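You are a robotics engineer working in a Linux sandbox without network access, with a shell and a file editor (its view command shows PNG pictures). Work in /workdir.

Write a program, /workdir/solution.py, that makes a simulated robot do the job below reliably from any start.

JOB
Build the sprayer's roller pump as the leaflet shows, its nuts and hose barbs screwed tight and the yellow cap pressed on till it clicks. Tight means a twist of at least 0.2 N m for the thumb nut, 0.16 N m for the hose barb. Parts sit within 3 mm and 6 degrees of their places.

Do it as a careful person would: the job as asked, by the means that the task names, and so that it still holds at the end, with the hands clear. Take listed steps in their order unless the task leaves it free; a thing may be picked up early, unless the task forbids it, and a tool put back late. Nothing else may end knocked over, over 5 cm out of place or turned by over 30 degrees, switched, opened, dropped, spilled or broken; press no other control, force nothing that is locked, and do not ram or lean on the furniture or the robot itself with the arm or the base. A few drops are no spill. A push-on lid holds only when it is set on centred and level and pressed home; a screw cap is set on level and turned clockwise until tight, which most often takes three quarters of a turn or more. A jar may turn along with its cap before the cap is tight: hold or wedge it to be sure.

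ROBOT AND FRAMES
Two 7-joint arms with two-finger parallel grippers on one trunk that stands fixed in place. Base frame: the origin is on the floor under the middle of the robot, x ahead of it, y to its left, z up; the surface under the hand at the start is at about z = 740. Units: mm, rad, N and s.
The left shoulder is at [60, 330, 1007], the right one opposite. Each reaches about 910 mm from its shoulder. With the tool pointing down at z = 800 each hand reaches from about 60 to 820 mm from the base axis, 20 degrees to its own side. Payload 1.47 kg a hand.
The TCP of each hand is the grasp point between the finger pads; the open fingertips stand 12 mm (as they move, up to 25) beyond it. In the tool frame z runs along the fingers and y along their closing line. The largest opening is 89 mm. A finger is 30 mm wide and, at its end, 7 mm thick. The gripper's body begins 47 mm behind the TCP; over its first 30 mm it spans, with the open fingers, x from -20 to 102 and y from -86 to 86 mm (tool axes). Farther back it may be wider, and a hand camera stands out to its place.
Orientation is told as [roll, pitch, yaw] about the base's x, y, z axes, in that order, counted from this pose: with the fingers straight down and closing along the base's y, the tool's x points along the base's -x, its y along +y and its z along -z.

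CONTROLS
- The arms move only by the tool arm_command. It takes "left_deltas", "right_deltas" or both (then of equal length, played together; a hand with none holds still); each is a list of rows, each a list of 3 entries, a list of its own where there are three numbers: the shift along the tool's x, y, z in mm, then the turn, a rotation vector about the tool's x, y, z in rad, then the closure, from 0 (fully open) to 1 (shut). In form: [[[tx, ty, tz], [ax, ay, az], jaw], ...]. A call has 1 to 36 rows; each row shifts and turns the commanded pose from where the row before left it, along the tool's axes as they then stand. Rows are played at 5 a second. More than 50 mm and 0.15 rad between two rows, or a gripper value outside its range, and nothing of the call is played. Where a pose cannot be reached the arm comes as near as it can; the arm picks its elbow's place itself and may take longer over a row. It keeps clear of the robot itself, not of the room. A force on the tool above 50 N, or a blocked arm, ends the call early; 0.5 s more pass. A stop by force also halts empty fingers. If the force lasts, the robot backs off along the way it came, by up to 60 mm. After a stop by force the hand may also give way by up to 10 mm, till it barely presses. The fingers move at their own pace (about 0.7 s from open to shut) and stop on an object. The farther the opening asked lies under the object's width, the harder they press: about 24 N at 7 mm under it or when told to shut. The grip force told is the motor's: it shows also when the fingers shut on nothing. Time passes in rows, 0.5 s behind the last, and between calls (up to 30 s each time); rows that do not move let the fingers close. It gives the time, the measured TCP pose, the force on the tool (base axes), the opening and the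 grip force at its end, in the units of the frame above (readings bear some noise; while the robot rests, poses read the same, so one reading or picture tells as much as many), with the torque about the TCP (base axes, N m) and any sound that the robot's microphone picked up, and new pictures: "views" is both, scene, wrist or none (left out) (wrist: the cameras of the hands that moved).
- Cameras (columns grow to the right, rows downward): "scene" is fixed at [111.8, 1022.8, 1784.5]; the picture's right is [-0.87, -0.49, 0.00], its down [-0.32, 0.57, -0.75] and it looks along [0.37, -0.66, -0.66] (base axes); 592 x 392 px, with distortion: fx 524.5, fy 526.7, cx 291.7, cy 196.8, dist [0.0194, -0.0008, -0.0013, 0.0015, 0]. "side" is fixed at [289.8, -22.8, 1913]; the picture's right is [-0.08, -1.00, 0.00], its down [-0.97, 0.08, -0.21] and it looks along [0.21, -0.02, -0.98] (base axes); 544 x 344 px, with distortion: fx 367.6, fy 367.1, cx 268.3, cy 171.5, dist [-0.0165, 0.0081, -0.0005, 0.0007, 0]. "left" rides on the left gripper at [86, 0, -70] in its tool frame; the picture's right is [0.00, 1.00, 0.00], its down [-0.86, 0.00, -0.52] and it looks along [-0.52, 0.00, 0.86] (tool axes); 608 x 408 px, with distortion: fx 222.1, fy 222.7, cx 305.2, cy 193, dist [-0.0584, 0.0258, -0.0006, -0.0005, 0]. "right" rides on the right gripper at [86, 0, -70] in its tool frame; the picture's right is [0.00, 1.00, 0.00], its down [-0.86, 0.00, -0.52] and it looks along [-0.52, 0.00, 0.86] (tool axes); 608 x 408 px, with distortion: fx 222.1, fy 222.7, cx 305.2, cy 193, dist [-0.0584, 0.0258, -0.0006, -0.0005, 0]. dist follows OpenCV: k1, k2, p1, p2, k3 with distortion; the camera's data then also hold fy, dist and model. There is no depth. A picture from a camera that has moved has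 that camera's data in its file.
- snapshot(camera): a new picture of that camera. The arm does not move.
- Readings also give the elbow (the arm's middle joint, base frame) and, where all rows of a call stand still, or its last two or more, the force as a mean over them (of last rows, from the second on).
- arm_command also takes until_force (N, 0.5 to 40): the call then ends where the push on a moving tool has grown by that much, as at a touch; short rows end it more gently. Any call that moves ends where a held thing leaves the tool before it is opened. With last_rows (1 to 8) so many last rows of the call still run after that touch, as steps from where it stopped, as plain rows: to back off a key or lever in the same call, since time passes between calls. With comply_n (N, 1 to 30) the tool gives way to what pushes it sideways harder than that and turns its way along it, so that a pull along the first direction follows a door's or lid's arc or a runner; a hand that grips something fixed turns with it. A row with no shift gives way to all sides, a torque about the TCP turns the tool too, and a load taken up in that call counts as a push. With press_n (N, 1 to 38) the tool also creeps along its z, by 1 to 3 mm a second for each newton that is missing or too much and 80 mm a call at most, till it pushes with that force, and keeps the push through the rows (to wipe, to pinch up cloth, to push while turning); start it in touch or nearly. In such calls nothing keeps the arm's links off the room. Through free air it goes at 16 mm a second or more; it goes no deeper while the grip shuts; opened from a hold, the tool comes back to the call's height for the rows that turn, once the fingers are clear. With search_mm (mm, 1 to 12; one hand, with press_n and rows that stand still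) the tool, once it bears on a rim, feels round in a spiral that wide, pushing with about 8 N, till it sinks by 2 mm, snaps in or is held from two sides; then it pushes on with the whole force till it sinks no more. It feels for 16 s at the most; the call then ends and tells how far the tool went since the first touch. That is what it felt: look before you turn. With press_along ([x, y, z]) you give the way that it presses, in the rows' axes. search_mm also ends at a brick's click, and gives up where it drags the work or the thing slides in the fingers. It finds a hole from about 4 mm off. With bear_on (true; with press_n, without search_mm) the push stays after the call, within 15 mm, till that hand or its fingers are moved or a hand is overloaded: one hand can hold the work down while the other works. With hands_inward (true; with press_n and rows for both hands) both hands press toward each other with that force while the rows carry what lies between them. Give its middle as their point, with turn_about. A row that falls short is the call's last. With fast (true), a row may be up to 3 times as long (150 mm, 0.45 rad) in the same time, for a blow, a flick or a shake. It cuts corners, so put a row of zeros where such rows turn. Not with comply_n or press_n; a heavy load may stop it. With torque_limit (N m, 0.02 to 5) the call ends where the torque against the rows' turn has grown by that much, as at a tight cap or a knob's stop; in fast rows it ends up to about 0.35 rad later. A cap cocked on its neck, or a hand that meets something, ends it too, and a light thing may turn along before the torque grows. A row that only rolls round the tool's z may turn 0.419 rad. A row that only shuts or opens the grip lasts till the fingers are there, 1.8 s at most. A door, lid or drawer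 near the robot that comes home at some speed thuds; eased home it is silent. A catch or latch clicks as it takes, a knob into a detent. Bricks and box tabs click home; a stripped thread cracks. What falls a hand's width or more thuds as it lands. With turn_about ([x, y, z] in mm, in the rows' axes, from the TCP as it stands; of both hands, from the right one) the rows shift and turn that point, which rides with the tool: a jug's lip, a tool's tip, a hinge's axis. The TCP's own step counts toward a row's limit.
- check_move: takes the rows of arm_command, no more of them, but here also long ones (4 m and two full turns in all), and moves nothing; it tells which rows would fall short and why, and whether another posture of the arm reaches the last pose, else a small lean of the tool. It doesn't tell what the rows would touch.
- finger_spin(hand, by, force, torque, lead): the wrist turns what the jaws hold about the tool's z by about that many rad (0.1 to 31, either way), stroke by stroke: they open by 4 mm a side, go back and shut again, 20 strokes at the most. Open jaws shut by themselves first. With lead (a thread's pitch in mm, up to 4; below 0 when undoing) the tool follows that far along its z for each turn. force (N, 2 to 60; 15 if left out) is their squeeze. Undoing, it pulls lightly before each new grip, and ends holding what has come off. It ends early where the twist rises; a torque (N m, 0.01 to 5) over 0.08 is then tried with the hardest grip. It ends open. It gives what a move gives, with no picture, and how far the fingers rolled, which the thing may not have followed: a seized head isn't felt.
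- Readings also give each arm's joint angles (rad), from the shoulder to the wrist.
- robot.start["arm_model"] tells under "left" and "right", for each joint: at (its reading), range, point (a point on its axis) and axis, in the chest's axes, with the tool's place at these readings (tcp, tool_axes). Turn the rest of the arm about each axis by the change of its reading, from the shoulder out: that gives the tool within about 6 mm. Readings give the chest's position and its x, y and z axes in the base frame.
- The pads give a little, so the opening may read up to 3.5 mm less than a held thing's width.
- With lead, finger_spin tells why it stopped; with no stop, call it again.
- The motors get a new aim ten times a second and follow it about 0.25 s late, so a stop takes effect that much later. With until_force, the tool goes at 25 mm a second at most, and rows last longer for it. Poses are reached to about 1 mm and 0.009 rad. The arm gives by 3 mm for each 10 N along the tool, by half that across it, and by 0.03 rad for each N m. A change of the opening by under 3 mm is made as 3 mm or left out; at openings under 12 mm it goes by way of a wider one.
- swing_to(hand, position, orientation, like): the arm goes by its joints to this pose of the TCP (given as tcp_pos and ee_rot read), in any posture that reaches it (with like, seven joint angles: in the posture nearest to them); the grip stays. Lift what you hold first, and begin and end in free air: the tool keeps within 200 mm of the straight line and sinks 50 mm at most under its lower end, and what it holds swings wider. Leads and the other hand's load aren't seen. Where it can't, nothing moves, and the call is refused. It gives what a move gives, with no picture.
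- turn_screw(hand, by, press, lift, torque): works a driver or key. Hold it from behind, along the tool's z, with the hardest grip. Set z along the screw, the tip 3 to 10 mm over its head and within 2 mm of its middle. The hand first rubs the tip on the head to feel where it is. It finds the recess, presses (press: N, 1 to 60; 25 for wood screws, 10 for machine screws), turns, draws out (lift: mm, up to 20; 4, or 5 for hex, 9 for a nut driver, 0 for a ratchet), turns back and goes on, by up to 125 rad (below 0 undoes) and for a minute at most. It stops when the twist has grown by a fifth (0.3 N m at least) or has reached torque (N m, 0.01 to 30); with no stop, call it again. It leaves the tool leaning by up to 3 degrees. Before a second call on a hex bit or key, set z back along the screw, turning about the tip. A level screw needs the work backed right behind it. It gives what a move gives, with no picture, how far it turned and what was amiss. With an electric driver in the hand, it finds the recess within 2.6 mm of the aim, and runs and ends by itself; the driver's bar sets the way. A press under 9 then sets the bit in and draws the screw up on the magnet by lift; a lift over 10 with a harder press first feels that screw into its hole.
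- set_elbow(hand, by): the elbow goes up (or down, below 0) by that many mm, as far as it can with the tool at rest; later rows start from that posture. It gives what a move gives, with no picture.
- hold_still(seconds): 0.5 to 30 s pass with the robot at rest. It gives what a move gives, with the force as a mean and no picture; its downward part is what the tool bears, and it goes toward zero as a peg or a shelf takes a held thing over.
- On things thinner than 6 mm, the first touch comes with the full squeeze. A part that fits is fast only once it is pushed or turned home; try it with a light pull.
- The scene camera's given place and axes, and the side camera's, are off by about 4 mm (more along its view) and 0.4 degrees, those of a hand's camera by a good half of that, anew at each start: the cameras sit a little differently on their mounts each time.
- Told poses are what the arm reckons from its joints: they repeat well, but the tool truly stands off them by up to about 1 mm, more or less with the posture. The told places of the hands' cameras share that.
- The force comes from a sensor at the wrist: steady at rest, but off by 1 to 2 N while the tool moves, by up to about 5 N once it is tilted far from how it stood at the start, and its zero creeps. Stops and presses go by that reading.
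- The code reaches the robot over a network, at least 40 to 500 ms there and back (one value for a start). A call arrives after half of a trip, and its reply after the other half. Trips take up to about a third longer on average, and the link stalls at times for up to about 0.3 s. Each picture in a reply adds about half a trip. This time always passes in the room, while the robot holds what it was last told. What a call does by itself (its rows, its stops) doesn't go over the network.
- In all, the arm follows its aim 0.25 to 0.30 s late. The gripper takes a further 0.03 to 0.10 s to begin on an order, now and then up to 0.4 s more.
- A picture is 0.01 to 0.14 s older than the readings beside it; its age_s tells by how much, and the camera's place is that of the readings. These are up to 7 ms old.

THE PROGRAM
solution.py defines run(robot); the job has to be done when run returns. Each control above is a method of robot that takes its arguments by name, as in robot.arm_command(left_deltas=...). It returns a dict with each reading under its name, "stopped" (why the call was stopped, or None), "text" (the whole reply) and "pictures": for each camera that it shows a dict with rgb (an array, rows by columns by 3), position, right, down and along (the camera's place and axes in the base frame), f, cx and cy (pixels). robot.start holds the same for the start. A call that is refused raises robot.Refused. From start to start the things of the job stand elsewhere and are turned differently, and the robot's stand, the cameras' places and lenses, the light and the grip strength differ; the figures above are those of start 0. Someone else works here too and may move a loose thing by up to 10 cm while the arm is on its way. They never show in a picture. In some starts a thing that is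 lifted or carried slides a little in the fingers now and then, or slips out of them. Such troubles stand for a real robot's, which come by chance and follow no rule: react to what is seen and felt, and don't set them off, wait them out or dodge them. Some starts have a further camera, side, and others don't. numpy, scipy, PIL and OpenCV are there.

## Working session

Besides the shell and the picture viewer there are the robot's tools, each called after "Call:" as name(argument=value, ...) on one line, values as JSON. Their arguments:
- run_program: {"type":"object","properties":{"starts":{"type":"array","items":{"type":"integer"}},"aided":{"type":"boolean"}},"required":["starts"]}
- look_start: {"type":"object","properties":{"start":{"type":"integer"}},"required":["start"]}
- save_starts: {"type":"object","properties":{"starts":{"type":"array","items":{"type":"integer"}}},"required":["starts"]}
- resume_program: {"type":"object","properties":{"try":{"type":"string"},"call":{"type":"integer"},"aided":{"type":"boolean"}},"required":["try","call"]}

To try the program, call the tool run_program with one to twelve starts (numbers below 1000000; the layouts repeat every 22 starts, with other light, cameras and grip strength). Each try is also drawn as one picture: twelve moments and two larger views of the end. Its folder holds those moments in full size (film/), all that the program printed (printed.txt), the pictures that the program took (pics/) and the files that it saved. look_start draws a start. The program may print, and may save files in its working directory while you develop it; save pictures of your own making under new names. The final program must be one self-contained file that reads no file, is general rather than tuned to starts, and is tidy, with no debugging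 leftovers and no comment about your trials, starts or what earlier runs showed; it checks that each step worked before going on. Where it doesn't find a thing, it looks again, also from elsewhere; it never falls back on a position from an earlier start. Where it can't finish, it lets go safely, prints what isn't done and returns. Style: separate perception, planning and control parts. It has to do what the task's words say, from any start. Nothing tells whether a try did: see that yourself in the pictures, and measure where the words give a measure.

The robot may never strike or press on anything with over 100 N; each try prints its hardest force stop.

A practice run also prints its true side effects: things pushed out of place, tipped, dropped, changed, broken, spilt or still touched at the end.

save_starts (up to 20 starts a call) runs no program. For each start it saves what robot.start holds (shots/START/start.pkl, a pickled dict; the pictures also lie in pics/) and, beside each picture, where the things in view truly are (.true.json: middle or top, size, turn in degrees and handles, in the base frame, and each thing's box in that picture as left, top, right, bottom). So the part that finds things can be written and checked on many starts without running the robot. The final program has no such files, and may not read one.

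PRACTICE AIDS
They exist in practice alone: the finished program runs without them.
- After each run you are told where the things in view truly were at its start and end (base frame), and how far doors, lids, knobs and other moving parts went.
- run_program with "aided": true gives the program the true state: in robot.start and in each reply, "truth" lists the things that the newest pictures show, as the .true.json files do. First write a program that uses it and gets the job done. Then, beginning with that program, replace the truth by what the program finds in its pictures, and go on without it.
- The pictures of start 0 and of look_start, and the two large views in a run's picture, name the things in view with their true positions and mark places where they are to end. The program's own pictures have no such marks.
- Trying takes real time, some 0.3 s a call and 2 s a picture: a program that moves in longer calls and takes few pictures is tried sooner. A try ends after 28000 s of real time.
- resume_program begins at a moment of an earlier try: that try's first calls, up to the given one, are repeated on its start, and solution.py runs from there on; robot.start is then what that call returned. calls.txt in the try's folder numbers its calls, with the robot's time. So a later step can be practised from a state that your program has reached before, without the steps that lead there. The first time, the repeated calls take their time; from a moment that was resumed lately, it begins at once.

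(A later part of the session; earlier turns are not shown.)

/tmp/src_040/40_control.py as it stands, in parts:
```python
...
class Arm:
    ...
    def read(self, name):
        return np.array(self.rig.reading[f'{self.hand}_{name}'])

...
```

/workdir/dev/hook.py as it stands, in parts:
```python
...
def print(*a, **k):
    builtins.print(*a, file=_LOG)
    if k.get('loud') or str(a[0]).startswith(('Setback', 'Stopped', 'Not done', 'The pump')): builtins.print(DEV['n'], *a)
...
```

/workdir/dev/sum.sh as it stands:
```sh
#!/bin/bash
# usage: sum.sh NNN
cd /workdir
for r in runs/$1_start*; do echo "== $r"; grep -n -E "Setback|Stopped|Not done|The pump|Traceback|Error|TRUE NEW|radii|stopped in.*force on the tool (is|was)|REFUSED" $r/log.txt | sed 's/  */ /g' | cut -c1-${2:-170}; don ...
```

Call:
run_program(starts=[205,206,146,232,168,169,170,171,172,173,174,175], aided=true)

```text
start 205: the program ran to its end; ended at 1427 s after 845 calls; force stops 0; side effects: none; picture: runs/040_start205/film.png
truly, at the start (base frame, mm): slotted rotor middle [700.0, -99.0, 795.0], turned -80.0 degrees; pump roller middle [696.0, -416.0, 762.0], turned -122.0 degrees; pump roller middle [401.0, 4.0, 762.0], turned 105.0 degrees; pump roller middle [676.0, -312.0, 762.0], turned 6.0 degrees; pump roller middle [708.0, -203.0, 762.0], turned 124.0 degrees; pump roller middle [556.0, -400.0, 762.0], turned -68.0 degrees; pump roller middle [645.0, -182.0, 762.0], turned 160.0 degrees; pump roller middle [800.0, -302.0, 762.0], turned -13.0 degrees; pump roller middle [358.0, -232.0, 762.0], turned 28.0 degrees; end plate middle [728.0, 309.0, 752.0], turned -15.0 degrees; shaft seal middle [466.0, 363.0, 744.0], turned 129.0 degrees; pump bearing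 middle [446.0, 261.0, 745.0], turned -66.0 degrees; thumb nut middle [489.0, -46.0, 751.0], turned 170.0 degrees; thumb nut middle [688.0, -261.0, 751.0], turned 55.0 degrees; thumb nut middle [737.0, -285.0, 751.0], turned -5.0 degrees; thumb nut middle [782.0, -346.0, 751.0], turned -90.0 degrees
truly, at the end (base frame, mm): slotted rotor middle [600.0, -1.0, 808.0], turned -43.0 degrees; pump roller middle [601.0, -34.0, 792.0], turned -40.0 degrees; pump roller middle [599.0, 33.0, 792.0], turned 113.0 degrees; pump roller middle [578.0, -24.0, 792.0], turned 38.0 degrees; pump roller middle [624.0, -23.0, 792.0], turned 70.0 degrees; pump roller middle [575.0, 23.0, 792.0], turned -88.0 degrees; pump roller middle [568.0, -2.0, 792.0], turned 173.0 degrees; pump roller middle [633.0, 0.0, 792.0], turned 33.0 degrees; pump roller middle [622.0, 22.0, 792.0], turned 35.0 degrees; end plate middle [600.0, -1.0, 827.0], turned -90.0 degrees; pump bearing middle [600.0, -1.0, 836.0], turned -78.0 degrees; thumb nut middle [641.0, 41.0, 834.0], turned -46.0 degrees; thumb nut middle [559.0, 41.0, 834.0], turned 95.0 degrees; thumb nut middle [559.0, -41.0, 834.0], turned 19.0 degrees; thumb nut middle [641.0, -41.0, 834.0], turned -64.0 degrees; hose barb middle [600.0, -100.0, 811.0], turned 56.0 degrees
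845 The pump is built.

start 206: the program ran to its end; ended at 2027 s after 1089 calls; force stops 0; side effects: none; picture: runs/040_start206/film.png
truly, at the start (base frame, mm): slotted rotor middle [384.0, 197.0, 795.0], turned -128.0 degrees; pump roller middle [485.0, 49.0, 762.0], turned -53.0 degrees; pump roller middle [848.0, -21.0, 762.0], turned 105.0 degrees; pump roller middle [764.0, -97.0, 762.0], turned 133.0 degrees; pump roller middle [655.0, -66.0, 762.0], turned 179.0 degrees; pump roller middle [691.0, 303.0, 762.0], turned 80.0 degrees; pump roller middle [418.0, -20.0, 762.0], turned 72.0 degrees; pump roller middle [378.0, -14.0, 762.0], turned 35.0 degrees; pump roller middle [407.0, -145.0, 762.0], turned -165.0 degrees; end plate middle [540.0, 624.0, 752.0], turned -156.0 degrees; shaft seal middle [481.0, 273.0, 744.0], turned 167.0 degrees; pump bearing middle [808.0, 578.0, 745.0], turned 89.0 degrees; thumb nut middle [722.0, 177.0, 751.0], turned 178.0 degrees; thumb nut middle [558.0, -235.0, 751.0], turned -94.0 degrees; thumb nut middle [784.0, -28.0, 751.0], turned 0.0 degrees; thumb nut middle [489.0, 115.0, 751.0], turned 149.0 degrees
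truly, at the end (base frame, mm): slotted rotor middle [601.0, 200.0, 808.0], turned -135.0 degrees; pump roller middle [601.0, 233.0, 792.0], turned -82.0 degrees; pump roller middle [623.0, 177.0, 792.0], turned 56.0 degrees; pump roller middle [601.0, 166.0, 792.0], turned 152.0 degrees; pump roller middle [577.0, 175.0, 792.0], turned -116.0 degrees; pump roller middle [625.0, 223.0, 792.0], turned 144.0 degrees; pump roller middle [634.0, 200.0, 792.0], turned 43.0 degrees; pump roller middle [577.0, 223.0, 792.0], turned -131.0 degrees; end plate middle [601.0, 200.0, 827.0], turned 180.0 degrees; shaft seal middle [601.0, 200.0, 827.0], turned 137.0 degrees; pump bearing middle [601.0, 200.0, 836.0], turned 30.0 degrees; thumb nut middle [641.0, 159.0, 834.0], turned 174.0 degrees; thumb nut middle [559.0, 159.0, 834.0], turned -65.0 degrees; thumb nut middle [559.0, 241.0, 834.0], turned 55.0 degrees; thumb nut middle [641.0, 241.0, 834.0], turned -173.0 degrees; hose barb middle [600.0, 300.0, 811.0], turned 116.0 degrees
324 Setback: the fingers missed the thumb nut.
610 Setback: the left arm did not get there: stopped in row 5 (left hand): the held thing left the tool; the commanded pose is now the measured one.
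863 Setback: the left arm did not get there: stopped (left hand): the held thing left the tool; the commanded pose is now the measured one.
939 Setback: the left arm did not get there: stopped (left hand): the held thing left the tool; the commanded pose is now the measured one.
1089 The pump is built.

start 146: the program ran to its end; ended at 1528 s after 812 calls; force stops 0; side effects: none; picture: runs/040_start146/film.png
truly, at the start (base frame, mm): slotted rotor middle [673.0, 306.0, 795.0], turned 170.0 degrees; pump roller middle [388.0, 67.0, 762.0], turned 9.0 degrees; pump roller middle [569.0, -322.0, 762.0], turned 39.0 degrees; pump roller middle [656.0, -93.0, 762.0], turned 19.0 degrees; pump roller middle [754.0, -125.0, 762.0], turned 69.0 degrees; pump roller middle [706.0, -195.0, 762.0], turned 68.0 degrees; pump roller middle [404.0, 140.0, 762.0], turned 134.0 degrees; pump roller middle [478.0, -102.0, 762.0], turned -87.0 degrees; pump roller middle [585.0, -226.0, 766.0], turned -90.0 degrees; end plate middle [514.0, 474.0, 752.0], turned -110.0 degrees; shaft seal middle [466.0, 233.0, 744.0], turned -42.0 degrees; pump bearing middle [659.0, 484.0, 745.0], turned -122.0 degrees; thumb nut middle [688.0, -316.0, 751.0], turned 84.0 degrees; thumb nut middle [632.0, -351.0, 751.0], turned -77.0 degrees; thumb nut middle [446.0, 28.0, 751.0], turned -118.0 degrees; thumb nut middle [786.0, -237.0, 751.0], turned -80.0 degrees
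truly, at the end (base frame, mm): slotted rotor middle [600.0, 100.0, 808.0], turned 135.0 degrees; pump roller middle [623.0, 123.0, 792.0], turned 87.0 degrees; pump roller middle [576.0, 124.0, 792.0], turned 2.0 degrees; pump roller middle [577.0, 76.0, 792.0], turned 36.0 degrees; pump roller middle [623.0, 77.0, 792.0], turned 34.0 degrees; pump roller middle [600.0, 67.0, 792.0], turned 118.0 degrees; pump roller middle [633.0, 100.0, 792.0], turned 144.0 degrees; pump roller middle [600.0, 135.0, 792.0], turned -101.0 degrees; pump roller middle [567.0, 100.0, 792.0], turned -70.0 degrees; end plate middle [601.0, 100.0, 827.0], turned 180.0 degrees; shaft seal middle [601.0, 100.0, 827.0], turned -38.0 degrees; pump bearing middle [601.0, 100.0, 836.0], turned -165.0 degrees; thumb nut middle [559.0, 59.0, 834.0], turned 123.0 degrees; thumb nut middle [559.0, 141.0, 834.0], turned -38.0 degrees; thumb nut middle [641.0, 141.0, 834.0], turned -93.0 degrees; thumb nut middle [641.0, 59.0, 834.0], turned -55.0 degrees
812 The pump is built.

start 232: the program ran to its end; ended at 1387 s after 824 calls; force stops 0; side effects: none; picture: runs/040_start232/film.png
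truly, at the start (base frame, mm): slotted rotor middle [357.0, 215.0, 792.0], turned 103.0 degrees; pump roller middle [729.0, 146.0, 762.0], turned -25.0 degrees; pump roller middle [395.0, -123.0, 762.0], turned 24.0 degrees; pump roller middle [484.0, -341.0, 762.0], turned 11.0 degrees; pump roller middle [476.0, -24.0, 762.0], turned -81.0 degrees; pump roller middle [598.0, -407.0, 762.0], turned 68.0 degrees; pump roller middle [732.0, -29.0, 762.0], turned 161.0 degrees; pump roller middle [780.0, -139.0, 762.0], turned 178.0 degrees; pump roller middle [724.0, -289.0, 762.0], turned 110.0 degrees; end plate middle [711.0, 579.0, 752.0], turned -20.0 degrees; shaft seal middle [733.0, 260.0, 744.0], turned -172.0 degrees; pump bearing middle [620.0, 316.0, 745.0], turned 38.0 degrees; thumb nut middle [747.0, 86.0, 751.0], turned -7.0 degrees; thumb nut middle [451.0, 98.0, 751.0], turned -168.0 degrees; thumb nut middle [574.0, -324.0, 751.0], turned 71.0 degrees; thumb nut middle [693.0, -138.0, 751.0], turned 10.0 degrees
truly, at the end (base frame, mm): slotted rotor middle [600.0, 100.0, 808.0], turned 180.0 degrees; pump roller middle [624.0, 123.0, 792.0], turned 40.0 degrees; pump roller middle [633.0, 100.0, 792.0], turned 47.0 degrees; pump roller middle [576.0, 125.0, 792.0], turned -16.0 degrees; pump roller middle [623.0, 77.0, 792.0], turned -61.0 degrees; pump roller middle [567.0, 99.0, 792.0], turned 101.0 degrees; pump roller middle [601.0, 133.0, 792.0], turned 159.0 degrees; pump roller middle [601.0, 66.0, 792.0], turned -123.0 degrees; pump roller middle [577.0, 77.0, 792.0], turned 138.0 degrees; end plate middle [601.0, 99.0, 827.0], turned -90.0 degrees; shaft seal middle [600.0, 99.0, 827.0], turned 114.0 degrees; pump bearing middle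 [601.0, 99.0, 836.0], turned 43.0 degrees; thumb nut middle [641.0, 59.0, 834.0], turned -27.0 degrees; thumb nut middle [641.0, 141.0, 834.0], turned -157.0 degrees; thumb nut middle [559.0, 141.0, 834.0], turned 112.0 degrees; thumb nut middle [559.0, 59.0, 834.0], turned 19.0 degrees
824 The pump is built.

start 168: the program ran to its end; ended at 1582 s after 815 calls; force stops 0; side effects: none; picture: runs/040_start168/film.png
truly, at the start (base frame, mm): slotted rotor middle [673.0, 306.0, 795.0], turned 170.0 degrees; pump roller middle [388.0, 67.0, 762.0], turned 9.0 degrees; pump roller middle [569.0, -322.0, 762.0], turned 39.0 degrees; pump roller middle [656.0, -93.0, 762.0], turned 19.0 degrees; pump roller middle [754.0, -125.0, 762.0], turned 69.0 degrees; pump roller middle [706.0, -195.0, 762.0], turned 68.0 degrees; pump roller middle [404.0, 140.0, 762.0], turned 134.0 degrees; pump roller middle [478.0, -102.0, 762.0], turned -87.0 degrees; pump roller middle [585.0, -226.0, 766.0], turned -90.0 degrees; end plate middle [514.0, 474.0, 752.0], turned -110.0 degrees; shaft seal middle [466.0, 233.0, 744.0], turned -42.0 degrees; pump bearing middle [659.0, 484.0, 745.0], turned -122.0 degrees; thumb nut middle [688.0, -316.0, 751.0], turned 84.0 degrees; thumb nut middle [632.0, -351.0, 751.0], turned -77.0 degrees; thumb nut middle [446.0, 28.0, 751.0], turned -118.0 degrees; thumb nut middle [786.0, -237.0, 751.0], turned -80.0 degrees
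truly, at the end (base frame, mm): slotted rotor middle [600.0, 100.0, 808.0], turned 134.0 degrees; pump roller middle [624.0, 123.0, 792.0], turned 76.0 degrees; pump roller middle [577.0, 124.0, 792.0], turned 3.0 degrees; pump roller middle [575.0, 75.0, 792.0], turned 32.0 degrees; pump roller middle [623.0, 77.0, 792.0], turned 33.0 degrees; pump roller middle [600.0, 67.0, 792.0], turned 117.0 degrees; pump roller middle [634.0, 99.0, 792.0], turned 154.0 degrees; pump roller middle [600.0, 134.0, 792.0], turned -101.0 degrees; pump roller middle [568.0, 100.0, 792.0], turned -81.0 degrees; end plate middle [600.0, 100.0, 827.0], turned -180.0 degrees; pump bearing middle [600.0, 100.0, 836.0], turned -164.0 degrees; thumb nut middle [559.0, 59.0, 834.0], turned 122.0 degrees; thumb nut middle [559.0, 141.0, 834.0], turned -38.0 degrees; thumb nut middle [641.0, 141.0, 834.0], turned -94.0 degrees; thumb nut middle [641.0, 59.0, 834.0], turned -54.0 degrees; hose barb middle [600.0, 200.0, 811.0], turned 56.0 degrees
815 The pump is built.

start 169: the program ran to its end; ended at 1477 s after 863 calls; force stops 0; side effects: none; picture: runs/040_start169/film.png
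truly, at the start (base frame, mm): slotted rotor middle [539.0, -97.0, 803.0], turned 69.0 degrees; pump roller middle [483.0, 4.0, 762.0], turned 63.0 degrees; pump roller middle [406.0, 31.0, 762.0], turned 53.0 degrees; pump roller middle [754.0, -350.0, 762.0], turned 171.0 degrees; pump roller middle [431.0, -308.0, 762.0], turned 82.0 degrees; pump roller middle [473.0, -415.0, 762.0], turned -31.0 degrees; pump roller middle [740.0, -53.0, 762.0], turned 143.0 degrees; pump roller middle [748.0, -160.0, 762.0], turned -128.0 degrees; pump roller middle [752.0, -269.0, 762.0], turned 53.0 degrees; end plate middle [570.0, 463.0, 752.0], turned -106.0 degrees; shaft seal middle [719.0, 88.0, 744.0], turned -155.0 degrees; pump bearing middle [671.0, 307.0, 745.0], turned 178.0 degrees; thumb nut middle [432.0, -15.0, 751.0], turned -108.0 degrees; thumb nut middle [827.0, -285.0, 751.0], turned -43.0 degrees; thumb nut middle [625.0, -412.0, 751.0], turned -118.0 degrees; thumb nut middle [528.0, -443.0, 751.0], turned 162.0 degrees
truly, at the end (base frame, mm): slotted rotor middle [600.0, 0.0, 808.0], turned 90.0 degrees; pump roller middle [600.0, 33.0, 792.0], turned 35.0 degrees; pump roller middle [623.0, 23.0, 792.0], turned 124.0 degrees; pump roller middle [576.0, -24.0, 792.0], turned -163.0 degrees; pump roller middle [577.0, 23.0, 792.0], turned 48.0 degrees; pump roller middle [567.0, -1.0, 792.0], turned 20.0 degrees; pump roller middle [632.0, 0.0, 792.0], turned 146.0 degrees; pump roller middle [624.0, -24.0, 792.0], turned -74.0 degrees; pump roller middle [600.0, -34.0, 792.0], turned 117.0 degrees; end plate middle [601.0, 0.0, 827.0], turned 180.0 degrees; shaft seal middle [601.0, 0.0, 827.0], turned -165.0 degrees; pump bearing middle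 [600.0, 0.0, 836.0], turned 148.0 degrees; thumb nut middle [641.0, 41.0, 834.0], turned -95.0 degrees; thumb nut middle [641.0, -41.0, 834.0], turned -49.0 degrees; thumb nut middle [559.0, -41.0, 834.0], turned -77.0 degrees; thumb nut middle [559.0, 41.0, 834.0], turned -152.0 degrees
369 Setback: the thumb nut is not where it was.
863 The pump is built.

start 170: the program ran to its end; ended at 1646 s after 942 calls; force stops 0; side effects: none; picture: runs/040_start170/film.png
truly, at the start (base frame, mm): slotted rotor middle [716.0, 203.0, 795.0], turned -86.0 degrees; pump roller middle [684.0, -80.0, 762.0], turned 86.0 degrees; pump roller middle [605.0, -323.0, 762.0], turned 33.0 degrees; pump roller middle [355.0, -200.0, 762.0], turned -75.0 degrees; pump roller middle [724.0, -17.0, 762.0], turned -67.0 degrees; pump roller middle [644.0, -68.0, 762.0], turned 88.0 degrees; pump roller middle [711.0, 34.0, 762.0], turned 160.0 degrees; pump roller middle [461.0, -25.0, 762.0], turned -80.0 degrees; pump roller middle [732.0, -176.0, 762.0], turned -133.0 degrees; end plate middle [625.0, 559.0, 752.0], turned 133.0 degrees; shaft seal middle [725.0, 176.0, 744.0], turned 69.0 degrees; pump bearing middle [658.0, 373.0, 745.0], turned -160.0 degrees; thumb nut middle [417.0, 160.0, 751.0], turned -26.0 degrees; thumb nut middle [487.0, 185.0, 751.0], turned 109.0 degrees; thumb nut middle [397.0, -281.0, 751.0], turned -21.0 degrees; thumb nut middle [467.0, -70.0, 751.0], turned 116.0 degrees
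truly, at the end (base frame, mm): slotted rotor middle [600.0, 100.0, 808.0], turned -90.0 degrees; pump roller middle [577.0, 77.0, 792.0], turned 104.0 degrees; pump roller middle [567.0, 100.0, 792.0], turned 65.0 degrees; pump roller middle [624.0, 123.0, 792.0], turned 20.0 degrees; pump roller middle [623.0, 77.0, 792.0], turned -117.0 degrees; pump roller middle [601.0, 133.0, 792.0], turned 31.0 degrees; pump roller middle [576.0, 124.0, 792.0], turned -174.0 degrees; pump roller middle [633.0, 100.0, 792.0], turned -34.0 degrees; pump roller middle [600.0, 66.0, 792.0], turned -44.0 degrees; end plate middle [601.0, 100.0, 827.0], turned 90.0 degrees; pump bearing middle [601.0, 100.0, 836.0], turned 165.0 degrees; thumb nut middle [641.0, 141.0, 834.0], turned -17.0 degrees; thumb nut middle [559.0, 141.0, 834.0], turned 88.0 degrees; thumb nut middle [641.0, 59.0, 834.0], turned 6.0 degrees; thumb nut middle [559.0, 59.0, 834.0], turned 97.0 degrees; hose barb middle [600.0, 0.0, 811.0], turned 162.0 degrees
722 Setback: the right arm did not get there: stopped in row 5 (right hand): the held thing left the tool; the commanded pose is now the measured one.
942 The pump is built.

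start 171: the program ran to its end; ended at 1494 s after 827 calls; force stops 0; side effects: none; picture: runs/040_start171/film.png
truly, at the start (base frame, mm): slotted rotor middle [695.0, 317.0, 795.0], turned -76.0 degrees; pump roller middle [446.0, 134.0, 762.0], turned 107.0 degrees; pump roller middle [462.0, -31.0, 762.0], turned -174.0 degrees; pump roller middle [774.0, -34.0, 762.0], turned -93.0 degrees; pump roller middle [356.0, -136.0, 762.0], turned 97.0 degrees; pump roller middle [410.0, -205.0, 762.0], turned 82.0 degrees; pump roller middle [786.0, -154.0, 762.0], turned -22.0 degrees; pump roller middle [712.0, -13.0, 762.0], turned -99.0 degrees; pump roller middle [757.0, -211.0, 762.0], turned 47.0 degrees; end plate middle [612.0, 602.0, 752.0], turned 102.0 degrees; shaft seal middle [503.0, 462.0, 744.0], turned -52.0 degrees; pump bearing middle [451.0, 213.0, 745.0], turned -127.0 degrees; thumb nut middle [412.0, 45.0, 751.0], turned 35.0 degrees; thumb nut middle [661.0, -290.0, 751.0], turned 160.0 degrees; thumb nut middle [738.0, 67.0, 751.0], turned 157.0 degrees; thumb nut middle [647.0, -51.0, 751.0], turned -179.0 degrees
truly, at the end (base frame, mm): slotted rotor middle [600.0, 100.0, 808.0], turned -90.0 degrees; pump roller middle [624.0, 123.0, 792.0], turned -91.0 degrees; pump roller middle [577.0, 75.0, 792.0], turned -75.0 degrees; pump roller middle [601.0, 132.0, 792.0], turned 96.0 degrees; pump roller middle [577.0, 123.0, 792.0], turned 119.0 degrees; pump roller middle [601.0, 66.0, 792.0], turned 38.0 degrees; pump roller middle [624.0, 77.0, 792.0], turned -101.0 degrees; pump roller middle [567.0, 100.0, 792.0], turned 65.0 degrees; end plate middle [601.0, 100.0, 827.0], turned 90.0 degrees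; shaft seal middle [601.0, 100.0, 827.0], turned -100.0 degrees; pump bearing middle [600.0, 100.0, 836.0], turned -150.0 degrees; thumb nut middle [641.0, 141.0, 834.0], turned 59.0 degrees; thumb nut middle [559.0, 59.0, 834.0], turned -176.0 degrees; thumb nut middle [641.0, 59.0, 834.0], turned 153.0 degrees; thumb nut middle [559.0, 141.0, 834.0], turned -124.0 degrees; hose barb middle [600.0, 200.0, 811.0], turned -33.0 degrees
827 The pump is built.

start 172: the program ran to its end; ended at 1478 s after 843 calls; force stops 0; side effects: none; picture: runs/040_start172/film.png
truly, at the start (base frame, mm): slotted rotor middle [662.0, 296.0, 795.0], turned 116.0 degrees; pump roller middle [718.0, -18.0, 762.0], turned 6.0 degrees; pump roller middle [446.0, 12.0, 762.0], turned -148.0 degrees; pump roller middle [489.0, -32.0, 762.0], turned 91.0 degrees; pump roller middle [412.0, -136.0, 762.0], turned 147.0 degrees; pump roller middle [466.0, -107.0, 762.0], turned -129.0 degrees; pump roller middle [759.0, -200.0, 762.0], turned 107.0 degrees; pump roller middle [669.0, -452.0, 762.0], turned 118.0 degrees; pump roller middle [459.0, -194.0, 762.0], turned 45.0 degrees; end plate middle [409.0, 454.0, 752.0], turned -79.0 degrees; shaft seal middle [482.0, 75.0, 744.0], turned 82.0 degrees; pump bearing middle [423.0, 189.0, 745.0], turned 14.0 degrees; thumb nut middle [732.0, 123.0, 751.0], turned -137.0 degrees; thumb nut middle [743.0, -98.0, 751.0], turned -163.0 degrees; thumb nut middle [415.0, -51.0, 751.0], turned 93.0 degrees; thumb nut middle [376.0, -217.0, 751.0], turned -139.0 degrees
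truly, at the end (base frame, mm): slotted rotor middle [600.0, 0.0, 808.0], turned 91.0 degrees; pump roller middle [623.0, -23.0, 792.0], turned -7.0 degrees; pump roller middle [633.0, 0.0, 792.0], turned -127.0 degrees; pump roller middle [623.0, 23.0, 792.0], turned 128.0 degrees; pump roller middle [600.0, 32.0, 792.0], turned 150.0 degrees; pump roller middle [576.0, 23.0, 792.0], turned -106.0 degrees; pump roller middle [601.0, -35.0, 792.0], turned 14.0 degrees; pump roller middle [578.0, -24.0, 792.0], turned 171.0 degrees; pump roller middle [566.0, -1.0, 792.0], turned 64.0 degrees; end plate middle [601.0, -1.0, 827.0], turned -90.0 degrees; shaft seal middle [601.0, 0.0, 827.0], turned 96.0 degrees; pump bearing middle [601.0, 0.0, 836.0], turned -16.0 degrees; thumb nut middle [559.0, -41.0, 834.0], turned -127.0 degrees; thumb nut middle [641.0, -41.0, 834.0], turned -170.0 degrees; thumb nut middle [641.0, 41.0, 834.0], turned 105.0 degrees; thumb nut middle [559.0, 41.0, 834.0], turned -112.0 degrees
843 The pump is built.

start 173: the program ran to its end; ended at 1798 s after 1010 calls; force stops 0; side effects: none; picture: runs/040_start173/film.png
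truly, at the start (base frame, mm): slotted rotor middle [508.0, 212.0, 795.0], turned 138.0 degrees; pump roller middle [521.0, 81.0, 762.0], turned -55.0 degrees; pump roller middle [509.0, -73.0, 762.0], turned 166.0 degrees; pump roller middle [790.0, 8.0, 762.0], turned -89.0 degrees; pump roller middle [535.0, -307.0, 762.0], turned -100.0 degrees; pump roller middle [520.0, -163.0, 762.0], turned 179.0 degrees; pump roller middle [728.0, -168.0, 762.0], turned 168.0 degrees; pump roller middle [510.0, -21.0, 762.0], turned -150.0 degrees; pump roller middle [703.0, -387.0, 762.0], turned -171.0 degrees; end plate middle [573.0, 458.0, 752.0], turned -148.0 degrees; shaft seal middle [845.0, 390.0, 744.0], turned 62.0 degrees; pump bearing middle [716.0, 342.0, 745.0], turned -61.0 degrees; thumb nut middle [766.0, -225.0, 751.0], turned 30.0 degrees; thumb nut middle [441.0, -226.0, 751.0], turned 109.0 degrees; thumb nut middle [759.0, -293.0, 751.0], turned -10.0 degrees; thumb nut middle [408.0, -135.0, 751.0], turned 31.0 degrees
truly, at the end (base frame, mm): slotted rotor middle [650.0, 50.0, 808.0], turned 134.0 degrees; pump roller middle [683.0, 50.0, 792.0], turned -70.0 degrees; pump roller middle [651.0, 82.0, 792.0], turned 158.0 degrees; pump roller middle [650.0, 18.0, 792.0], turned -147.0 degrees; pump roller middle [673.0, 26.0, 792.0], turned -3.0 degrees; pump roller middle [627.0, 73.0, 792.0], turned -166.0 degrees; pump roller middle [627.0, 27.0, 792.0], turned 177.0 degrees; pump roller middle [674.0, 73.0, 792.0], turned -66.0 degrees; pump roller middle [618.0, 50.0, 792.0], turned -168.0 degrees; end plate middle [651.0, 50.0, 827.0], turned 180.0 degrees; shaft seal middle [651.0, 50.0, 827.0], turned 10.0 degrees; pump bearing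 middle [650.0, 50.0, 836.0], turned -91.0 degrees; thumb nut middle [691.0, 9.0, 834.0], turned 68.0 degrees; thumb nut middle [609.0, 91.0, 834.0], turned 131.0 degrees; thumb nut middle [609.0, 9.0, 834.0], turned 14.0 degrees; thumb nut middle [691.0, 91.0, 834.0], turned 57.0 degrees
172 Setback: the right arm did not get there: stopped (right hand): the held thing left the tool; the commanded pose is now the measured one.
727 Setback: the right arm did not get there: stopped in row 4 (right hand): the held thing left the tool; the commanded pose is now the measured one.
787 Setback: the right arm did not get there: stopped (right hand): the held thing left the tool; the commanded pose is now the measured one.
1010 The pump is built.

start 174: the program ran to its end; ended at 1687 s after 901 calls; force stops 0; side effects: none; picture: runs/040_start174/film.png
truly, at the start (base frame, mm): slotted rotor middle [457.0, 214.0, 795.0], turned 82.0 degrees; pump roller middle [782.0, -43.0, 762.0], turned -110.0 degrees; pump roller middle [816.0, -122.0, 762.0], turned -2.0 degrees; pump roller middle [502.0, -220.0, 762.0], turned 94.0 degrees; pump roller middle [445.0, -197.0, 762.0], turned -97.0 degrees; pump roller middle [772.0, -146.0, 762.0], turned -69.0 degrees; pump roller middle [411.0, 76.0, 762.0], turned -10.0 degrees; pump roller middle [496.0, 56.0, 762.0], turned 99.0 degrees; pump roller middle [724.0, -69.0, 762.0], turned 19.0 degrees; end plate middle [423.0, 604.0, 752.0], turned -143.0 degrees; shaft seal middle [840.0, 534.0, 744.0], turned 57.0 degrees; pump bearing middle [677.0, 593.0, 745.0], turned 65.0 degrees; thumb nut middle [691.0, 217.0, 751.0], turned 107.0 degrees; thumb nut middle [642.0, -177.0, 751.0], turned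 -112.0 degrees; thumb nut middle [745.0, 246.0, 751.0], turned -129.0 degrees; thumb nut middle [651.0, 3.0, 751.0], turned 154.0 degrees
truly, at the end (base frame, mm): pump roller middle [634.0, 199.0, 792.0], turned -80.0 degrees; pump roller middle [577.0, 178.0, 792.0], turned 78.0 degrees; pump roller middle [568.0, 201.0, 792.0], turned 125.0 degrees; pump roller middle [624.0, 175.0, 792.0], turned -11.0 degrees; pump roller middle [625.0, 223.0, 792.0], turned 48.0 degrees; pump roller middle [602.0, 233.0, 792.0], turned 60.0 degrees; pump roller middle [599.0, 166.0, 792.0], turned 36.0 degrees; end plate middle [601.0, 200.0, 827.0], turned 180.0 degrees; shaft seal middle [601.0, 199.0, 827.0], turned 100.0 degrees; pump bearing middle [601.0, 200.0, 836.0], turned 22.0 degrees; thumb nut middle [641.0, 159.0, 834.0], turned 146.0 degrees; thumb nut middle [559.0, 159.0, 834.0], turned -59.0 degrees; thumb nut middle [559.0, 241.0, 834.0], turned 179.0 degrees; thumb nut middle [641.0, 241.0, 834.0], turned 152.0 degrees; hose barb middle [600.0, 100.0, 811.0], turned -64.0 degrees; hose barb middle [600.0, 300.0, 811.0], turned 41.0 degrees
901 The pump is built.

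start 175: the program ran to its end; ended at 1695 s after 860 calls; force stops 0; side effects: none; picture: runs/040_start175/film.png
truly, at the start (base frame, mm): slotted rotor middle [753.0, 396.0, 795.0], turned -90.0 degrees; pump roller middle [844.0, -348.0, 762.0], turned 25.0 degrees; pump roller middle [675.0, -227.0, 762.0], turned 33.0 degrees; pump roller middle [742.0, -192.0, 762.0], turned -136.0 degrees; pump roller middle [364.0, -192.0, 762.0], turned 3.0 degrees; pump roller middle [468.0, -204.0, 762.0], turned -10.0 degrees; pump roller middle [440.0, -356.0, 762.0], turned 170.0 degrees; pump roller middle [715.0, -127.0, 762.0], turned -57.0 degrees; pump roller middle [770.0, -409.0, 762.0], turned -158.0 degrees; end plate middle [536.0, 424.0, 752.0], turned -51.0 degrees; shaft seal middle [748.0, -72.0, 744.0], turned 21.0 degrees; pump bearing middle [726.0, 121.0, 745.0], turned -170.0 degrees; thumb nut middle [820.0, -232.0, 751.0], turned -54.0 degrees; thumb nut middle [747.0, 22.0, 751.0], turned 6.0 degrees; thumb nut middle [473.0, -48.0, 751.0], turned 167.0 degrees; thumb nut middle [749.0, -265.0, 751.0], turned 159.0 degrees
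truly, at the end (base frame, mm): slotted rotor middle [600.0, 0.0, 808.0], turned -136.0 degrees; pump roller middle [601.0, -34.0, 792.0], turned 87.0 degrees; pump roller middle [602.0, 32.0, 792.0], turned 78.0 degrees; pump roller middle [568.0, 0.0, 792.0], turned -101.0 degrees; pump roller middle [624.0, -24.0, 792.0], turned 33.0 degrees; pump roller middle [633.0, -1.0, 792.0], turned -11.0 degrees; pump roller middle [624.0, 24.0, 792.0], turned -163.0 degrees; pump roller middle [577.0, 23.0, 792.0], turned -106.0 degrees; pump roller middle [576.0, -24.0, 792.0], turned -129.0 degrees; end plate middle [601.0, 0.0, 827.0], turned -90.0 degrees; shaft seal middle [601.0, 0.0, 827.0], turned 19.0 degrees; pump bearing middle [601.0, 0.0, 836.0], turned -164.0 degrees; thumb nut middle [559.0, -41.0, 834.0], turned -58.0 degrees; thumb nut middle [641.0, -41.0, 834.0], turned 0.0 degrees; thumb nut middle [641.0, 41.0, 834.0], turned -60.0 degrees; thumb nut middle [559.0, 41.0, 834.0], turned -179.0 degrees
860 The pump is built.
```

```bash
cd /workdir; dev/sum.sh 040 150 | grep -v -E "TRUE NEW .*(792|834|827|836|808|811)\.0\]" | cut -c1-175 | head -70; for k in rotor roller end thumb seal bearing hose cap; do echo -n "$k: "; grep -h "# touch $k" runs/040_*/log.txt | awk '{print $NF}' | sort -n | sed -n '1p;$p' | tr '\n' ' '; echo; done; grep -c search_mm runs/040_*/log.txt | tr '\n' ' '
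```

```text
== runs/040_start146
316: # radii [32.6, 32.9, 34.1, 33.8, 33.6, 33.6, 33.6, 32.0] rotor(600.0,100.6,752.6 y-2.0) 135.0 [33.0, 32.5, 35.0, 33.9, 33.0, 33.2, 33.0, 31.8]
920:The pump is built.
== runs/040_start168
315: # radii [33.3, 32.9, 33.9, 33.6, 32.8, 35.1, 33.3, 32.7] rotor(600.3,99.6,752.6 y-2.4) 134.0 [34.0, 33.2, 34.0, 33.2, 32.0, 35.4, 33.0, 32.5]
923:The pump is built.
== runs/040_start169
316: # radii [31.7, 32.7, 33.3, 33.8, 33.5, 34.0, 33.8, 33.1] rotor(600.6,-0.4,752.6 y0.1) 90.0 [32.0, 32.5, 33.0, 33.2, 33.0, 33.9, 34.0, 33.2]
430: # TRUE NEW 369 thumb nut [586.0, -461.0, 751.0] 0
432:Setback: the thumb nut is not where it was.
742: # TRUE NEW 671 pump bearing [601.0, 0.0, 842.0] 5
957:The pump is built.
== runs/040_start170
315: # radii [32.6, 33.1, 35.4, 34.3, 33.7, 33.2, 34.2, 32.3] rotor(600.9,99.5,752.6 y0.9) -89.0 [33.0, 32.5, 36.0, 33.9, 33.0, 32.5, 34.0, 32.6]
341: # radii [32.3, 32.8, 32.8, 34.4, 34.0, 33.5, 34.3, 32.4] rotor(600.6,99.8,752.5 y-2.4) -91.0 [32.0, 32.5, 33.0, 34.7, 34.0, 33.2, 34.0, 32.5]
766: # TRUE NEW 692 pump bearing [601.0, 100.0, 842.0] 5
803:Setback: the right arm did not get there: stopped in row 5 (right hand): the held thing left the tool; the commanded pose is now the measured one.
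843:778 REFUSED swing_to was refused: it found no way there; nothing moved {'hand': 'right', 'position': [371.4301900795896, 95.93154688562902, 911.09
1024:The pump is built.
== runs/040_start171
353: # radii [33.0, 33.3, 32.3, 33.0, 33.5, 34.3, 33.6, 33.0] rotor(600.9,99.8,752.9 y0.5) -90.0 [33.0, 32.5, 32.0, 33.2, 34.0, 34.7, 34.0, 33.2]
745: # TRUE NEW 656 pump bearing [600.0, 100.0, 842.0] 5
935:The pump is built.
== runs/040_start172
318: # radii [33.5, 32.6, 32.7, 33.2, 33.6, 32.5, 34.6, 32.7] rotor(599.8,-0.5,752.5 y0.9) 91.0 [33.0, 32.5, 32.0, 33.2, 34.0, 32.6, 35.0, 32.5]
702: # TRUE NEW 622 shaft seal [600.0, 0.0, 840.0] 7
750:660 REFUSED swing_to was refused: it found no way there; nothing moved {'hand': 'right', 'position': [675.3947778954083, -225.93460856742843, 880.
952:The pump is built.
== runs/040_start173
187:Setback: the right arm did not get there: stopped (right hand): the held thing left the tool; the commanded pose is now the measured one.
192: # TRUE NEW 176 pump roller [585.0, -200.0, 764.0] 91
379: # radii [32.2, 32.6, 32.1, 33.1, 33.5, 33.4, 32.4, 33.1] rotor(650.6,50.0,752.6 y-1.0) 134.0 [32.0, 32.5, 32.0, 33.2, 33.0, 33.2, 32.0, 32.6]
807:Setback: the right arm did not get there: stopped in row 4 (right hand): the held thing left the tool; the commanded pose is now the measured one.
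849:785 REFUSED swing_to was refused: it found no way there; nothing moved {'hand': 'right', 'position': [672.9436478595587, -394.0880236448513, 911.8
852:Setback: the right arm did not get there: stopped (right hand): the held thing left the tool; the commanded pose is now the measured one.
983:926 REFUSED swing_to was refused: it found no way there; nothing moved {'hand': 'right', 'position': [445.55670873101707, -175.4657447299372, 911.
1076:The pump is built.
== runs/040_start174
371: # radii [33.3, 33.6, 33.3, 36.6, 32.2, 32.2, 33.7, 33.7] rotor(600.3,199.7,752.9 y-0.5) 90.0 [33.0, 33.2, 33.0, 36.8, 32.0, 32.5, 34.0, 33.9]
395: # radii [33.4, 33.4, 33.4, 32.8, 32.4, 32.5, 33.9, 33.7] rotor(599.6,199.7,752.5 y-3.8) 87.0 [33.0, 33.2, 33.0, 33.3, 33.0, 32.6, 34.1, 34.0]
777: # TRUE NEW 681 shaft seal [601.0, 200.0, 840.0] 7
1026:The pump is built.
== runs/040_start175
317: # radii [32.6, 34.0, 35.4, 33.3, 32.1, 33.3, 33.5, 33.3] rotor(600.2,-1.0,752.7 y1.8) -135.0 [33.0, 34.7, 36.0, 33.2, 32.0, 33.2, 33.0, 33.2]
344: # radii [32.4, 33.5, 32.7, 33.4, 32.3, 33.5, 34.3, 33.5] rotor(600.0,-0.9,752.8 y-0.6) -136.0 [32.0, 33.2, 32.0, 33.2, 33.0, 34.7, 34.0, 33.2]
979:The pump is built.
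== runs/040_start205
317: # radii [33.1, 32.1, 33.8, 34.5, 36.0, 32.5, 33.5, 32.9] rotor(599.8,-0.7,752.6 y0.1) -45.0 [33.0, 31.8, 34.0, 34.7, 36.0, 31.8, 33.0, 31.8]
344: # radii [32.9, 32.2, 33.8, 34.7, 32.5, 32.7, 33.5, 32.8] rotor(599.2,-1.6,752.5 y3.1) -43.0 [33.0, 31.8, 34.0, 34.7, 32.1, 31.8, 33.0, 31.8]
745: # TRUE NEW 651 pump bearing [600.0, -1.0, 842.0] 5
868:760 REFUSED swing_to was refused: it found no way there; nothing moved {'hand': 'left', 'position': [670.176677389751, 236.24974458988947, 855.828
962:The pump is built.
== runs/040_start206
335: # radii [33.5, 33.6, 33.4, 32.9, 33.8, 33.7, 33.8, 32.0] rotor(599.9,198.7,752.4 y0.8) -135.0 [34.0, 34.0, 33.0, 32.5, 33.0, 34.0, 34.0, 32.5]
382:Setback: the fingers missed the thumb nut.
387: # TRUE NEW 328 thumb nut [457.0, 42.0, 751.0] 0
673:Setback: the left arm did not get there: stopped in row 5 (left hand): the held thing left the tool; the commanded pose is now the measured one.
793: # TRUE NEW 739 shaft seal [601.0, 200.0, 840.0] 2
936:Setback: the left arm did not get there: stopped (left hand): the held thing left the tool; the commanded pose is now the measured one.
999:Setback: the left arm did not get there: stopped (left hand): the held thing left the tool; the commanded pose is now the measured one.
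1144:The pump is built.
== runs/040_start232
331: # radii [32.8, 33.1, 33.4, 34.8, 33.5, 33.0, 33.9, 32.3] rotor(600.2,99.8,752.7 y0.1) 180.0 [32.0, 32.5, 33.0, 35.4, 34.0, 33.2, 34.0, 31.8]
696: # TRUE NEW 614 shaft seal [601.0, 100.0, 840.0] 7
725: # TRUE NEW 637 pump bearing [601.0, 100.0, 842.0] 4
837:737 REFUSED swing_to was refused: it found no way there; nothing moved {'hand': 'right', 'position': [400.74770671136525, -186.74586855526638, 881
933:The pump is built.
rotor: -0.1 1.2 
roller: -1.6 0.8 
end: -2.1 0.8 
thumb: -1.6 1.6 
seal: -0.8 1.1 
bearing: -0.7 0.3 
hose: 0.1 2.2 
cap: 1.1 2.6 
runs/040_start146/log.txt:0 runs/040_start168/log.txt:0 runs/040_start169/log.txt:2 runs/040_start170/log.txt:1 runs/040_start171/log.txt:1 runs/040_start172/log.txt:0 runs/040_start173/log.txt:0 runs/040_start174/log.txt:0 runs/040_start175/log.txt:0 runs/040_start205/log.txt:0 runs/040_start206/log.txt:0 runs/040_start232/log.txt:0 
```

```bash
cd /workdir; awk 'length > 120 {print FILENAME": "FNR": "length}' src/*.py; python -m pyflakes --version 2>/dev/null; python - <<'E'
import re,glob
s=''.join(open(f).read() for f in sorted(glob.glob('/workdir/src/*.py')))
names=set(re.findall(r'def (\w+)|class (\w+)',s)); names={a or b for a,b in names}|set(re.findall(r'\b[A-Z][A-Z_]{2,}\b',s))|set(re.findall(r'self\.(\w+)',s))
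print([n for n in names if len(re.findall(r'\b'+n+r'\b',s))<2])
E
```

```text
src/14_kinds.py: 49: 122
src/14_kinds.py: 69: 124
src/20_view.py: 382: 122
src/25_world.py: 26: 122
src/30_plan.py: 245: 127
src/30_plan.py: 340: 121
src/30_plan.py: 419: 121
src/45_hands.py: 18: 121
['run', 'INTER_LINEAR', 'MORPH_CLOSE', 'TCP', 'MORPH_OPEN']
```

```bash
cd /workdir && ls src dev && cat dev/build.sh && wc -l src/* && awk 'length>120 {print FILENAME": "FNR": "length}' src/*
```

```text
dev:
base0.py
build.sh
calib.py
collect.py
diag.py
drops.py
ed.py
hook.py
kin0.py
light.py
m_grip.py
m_parts.py
m_parts2.py
m_pump.py
maps.py
mk.sh
off.py
perch.py
run1.py
see.py
sh.py
sum.sh
surv.py
t_map.py
t_plan.py
t_world.py
truth.py
vis0.py
worlds
x1.py
x2.py
x3.py
x4.py
x5.py
x6.py
x7.py
x8.py
x9.py

src:
00_head.py
10_geom.py
12_parts.py
14_kinds.py
20_view.py
25_world.py
30_plan.py
40_control.py
45_hands.py
50_job.py
#!/bin/bash
# usage: build.sh [extra dev files...]
cd /workdir; cat src/*.py "$@" > solution.py; python -m py_compile solution.py && rm -rf __pycache__; wc -l solution.py
    16 src/00_head.py
   270 src/10_geom.py
   138 src/12_parts.py
   134 src/14_kinds.py
   481 src/20_view.py
   105 src/25_world.py
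   476 src/30_plan.py
   191 src/40_control.py
   150 src/45_hands.py
   314 src/50_job.py
  2275 total
src/14_kinds.py: 49: 122
src/14_kinds.py: 69: 124
src/20_view.py: 382: 122
src/25_world.py: 26: 122
src/30_plan.py: 245: 127
src/30_plan.py: 340: 121
src/30_plan.py: 419: 121
src/45_hands.py: 18: 121
```

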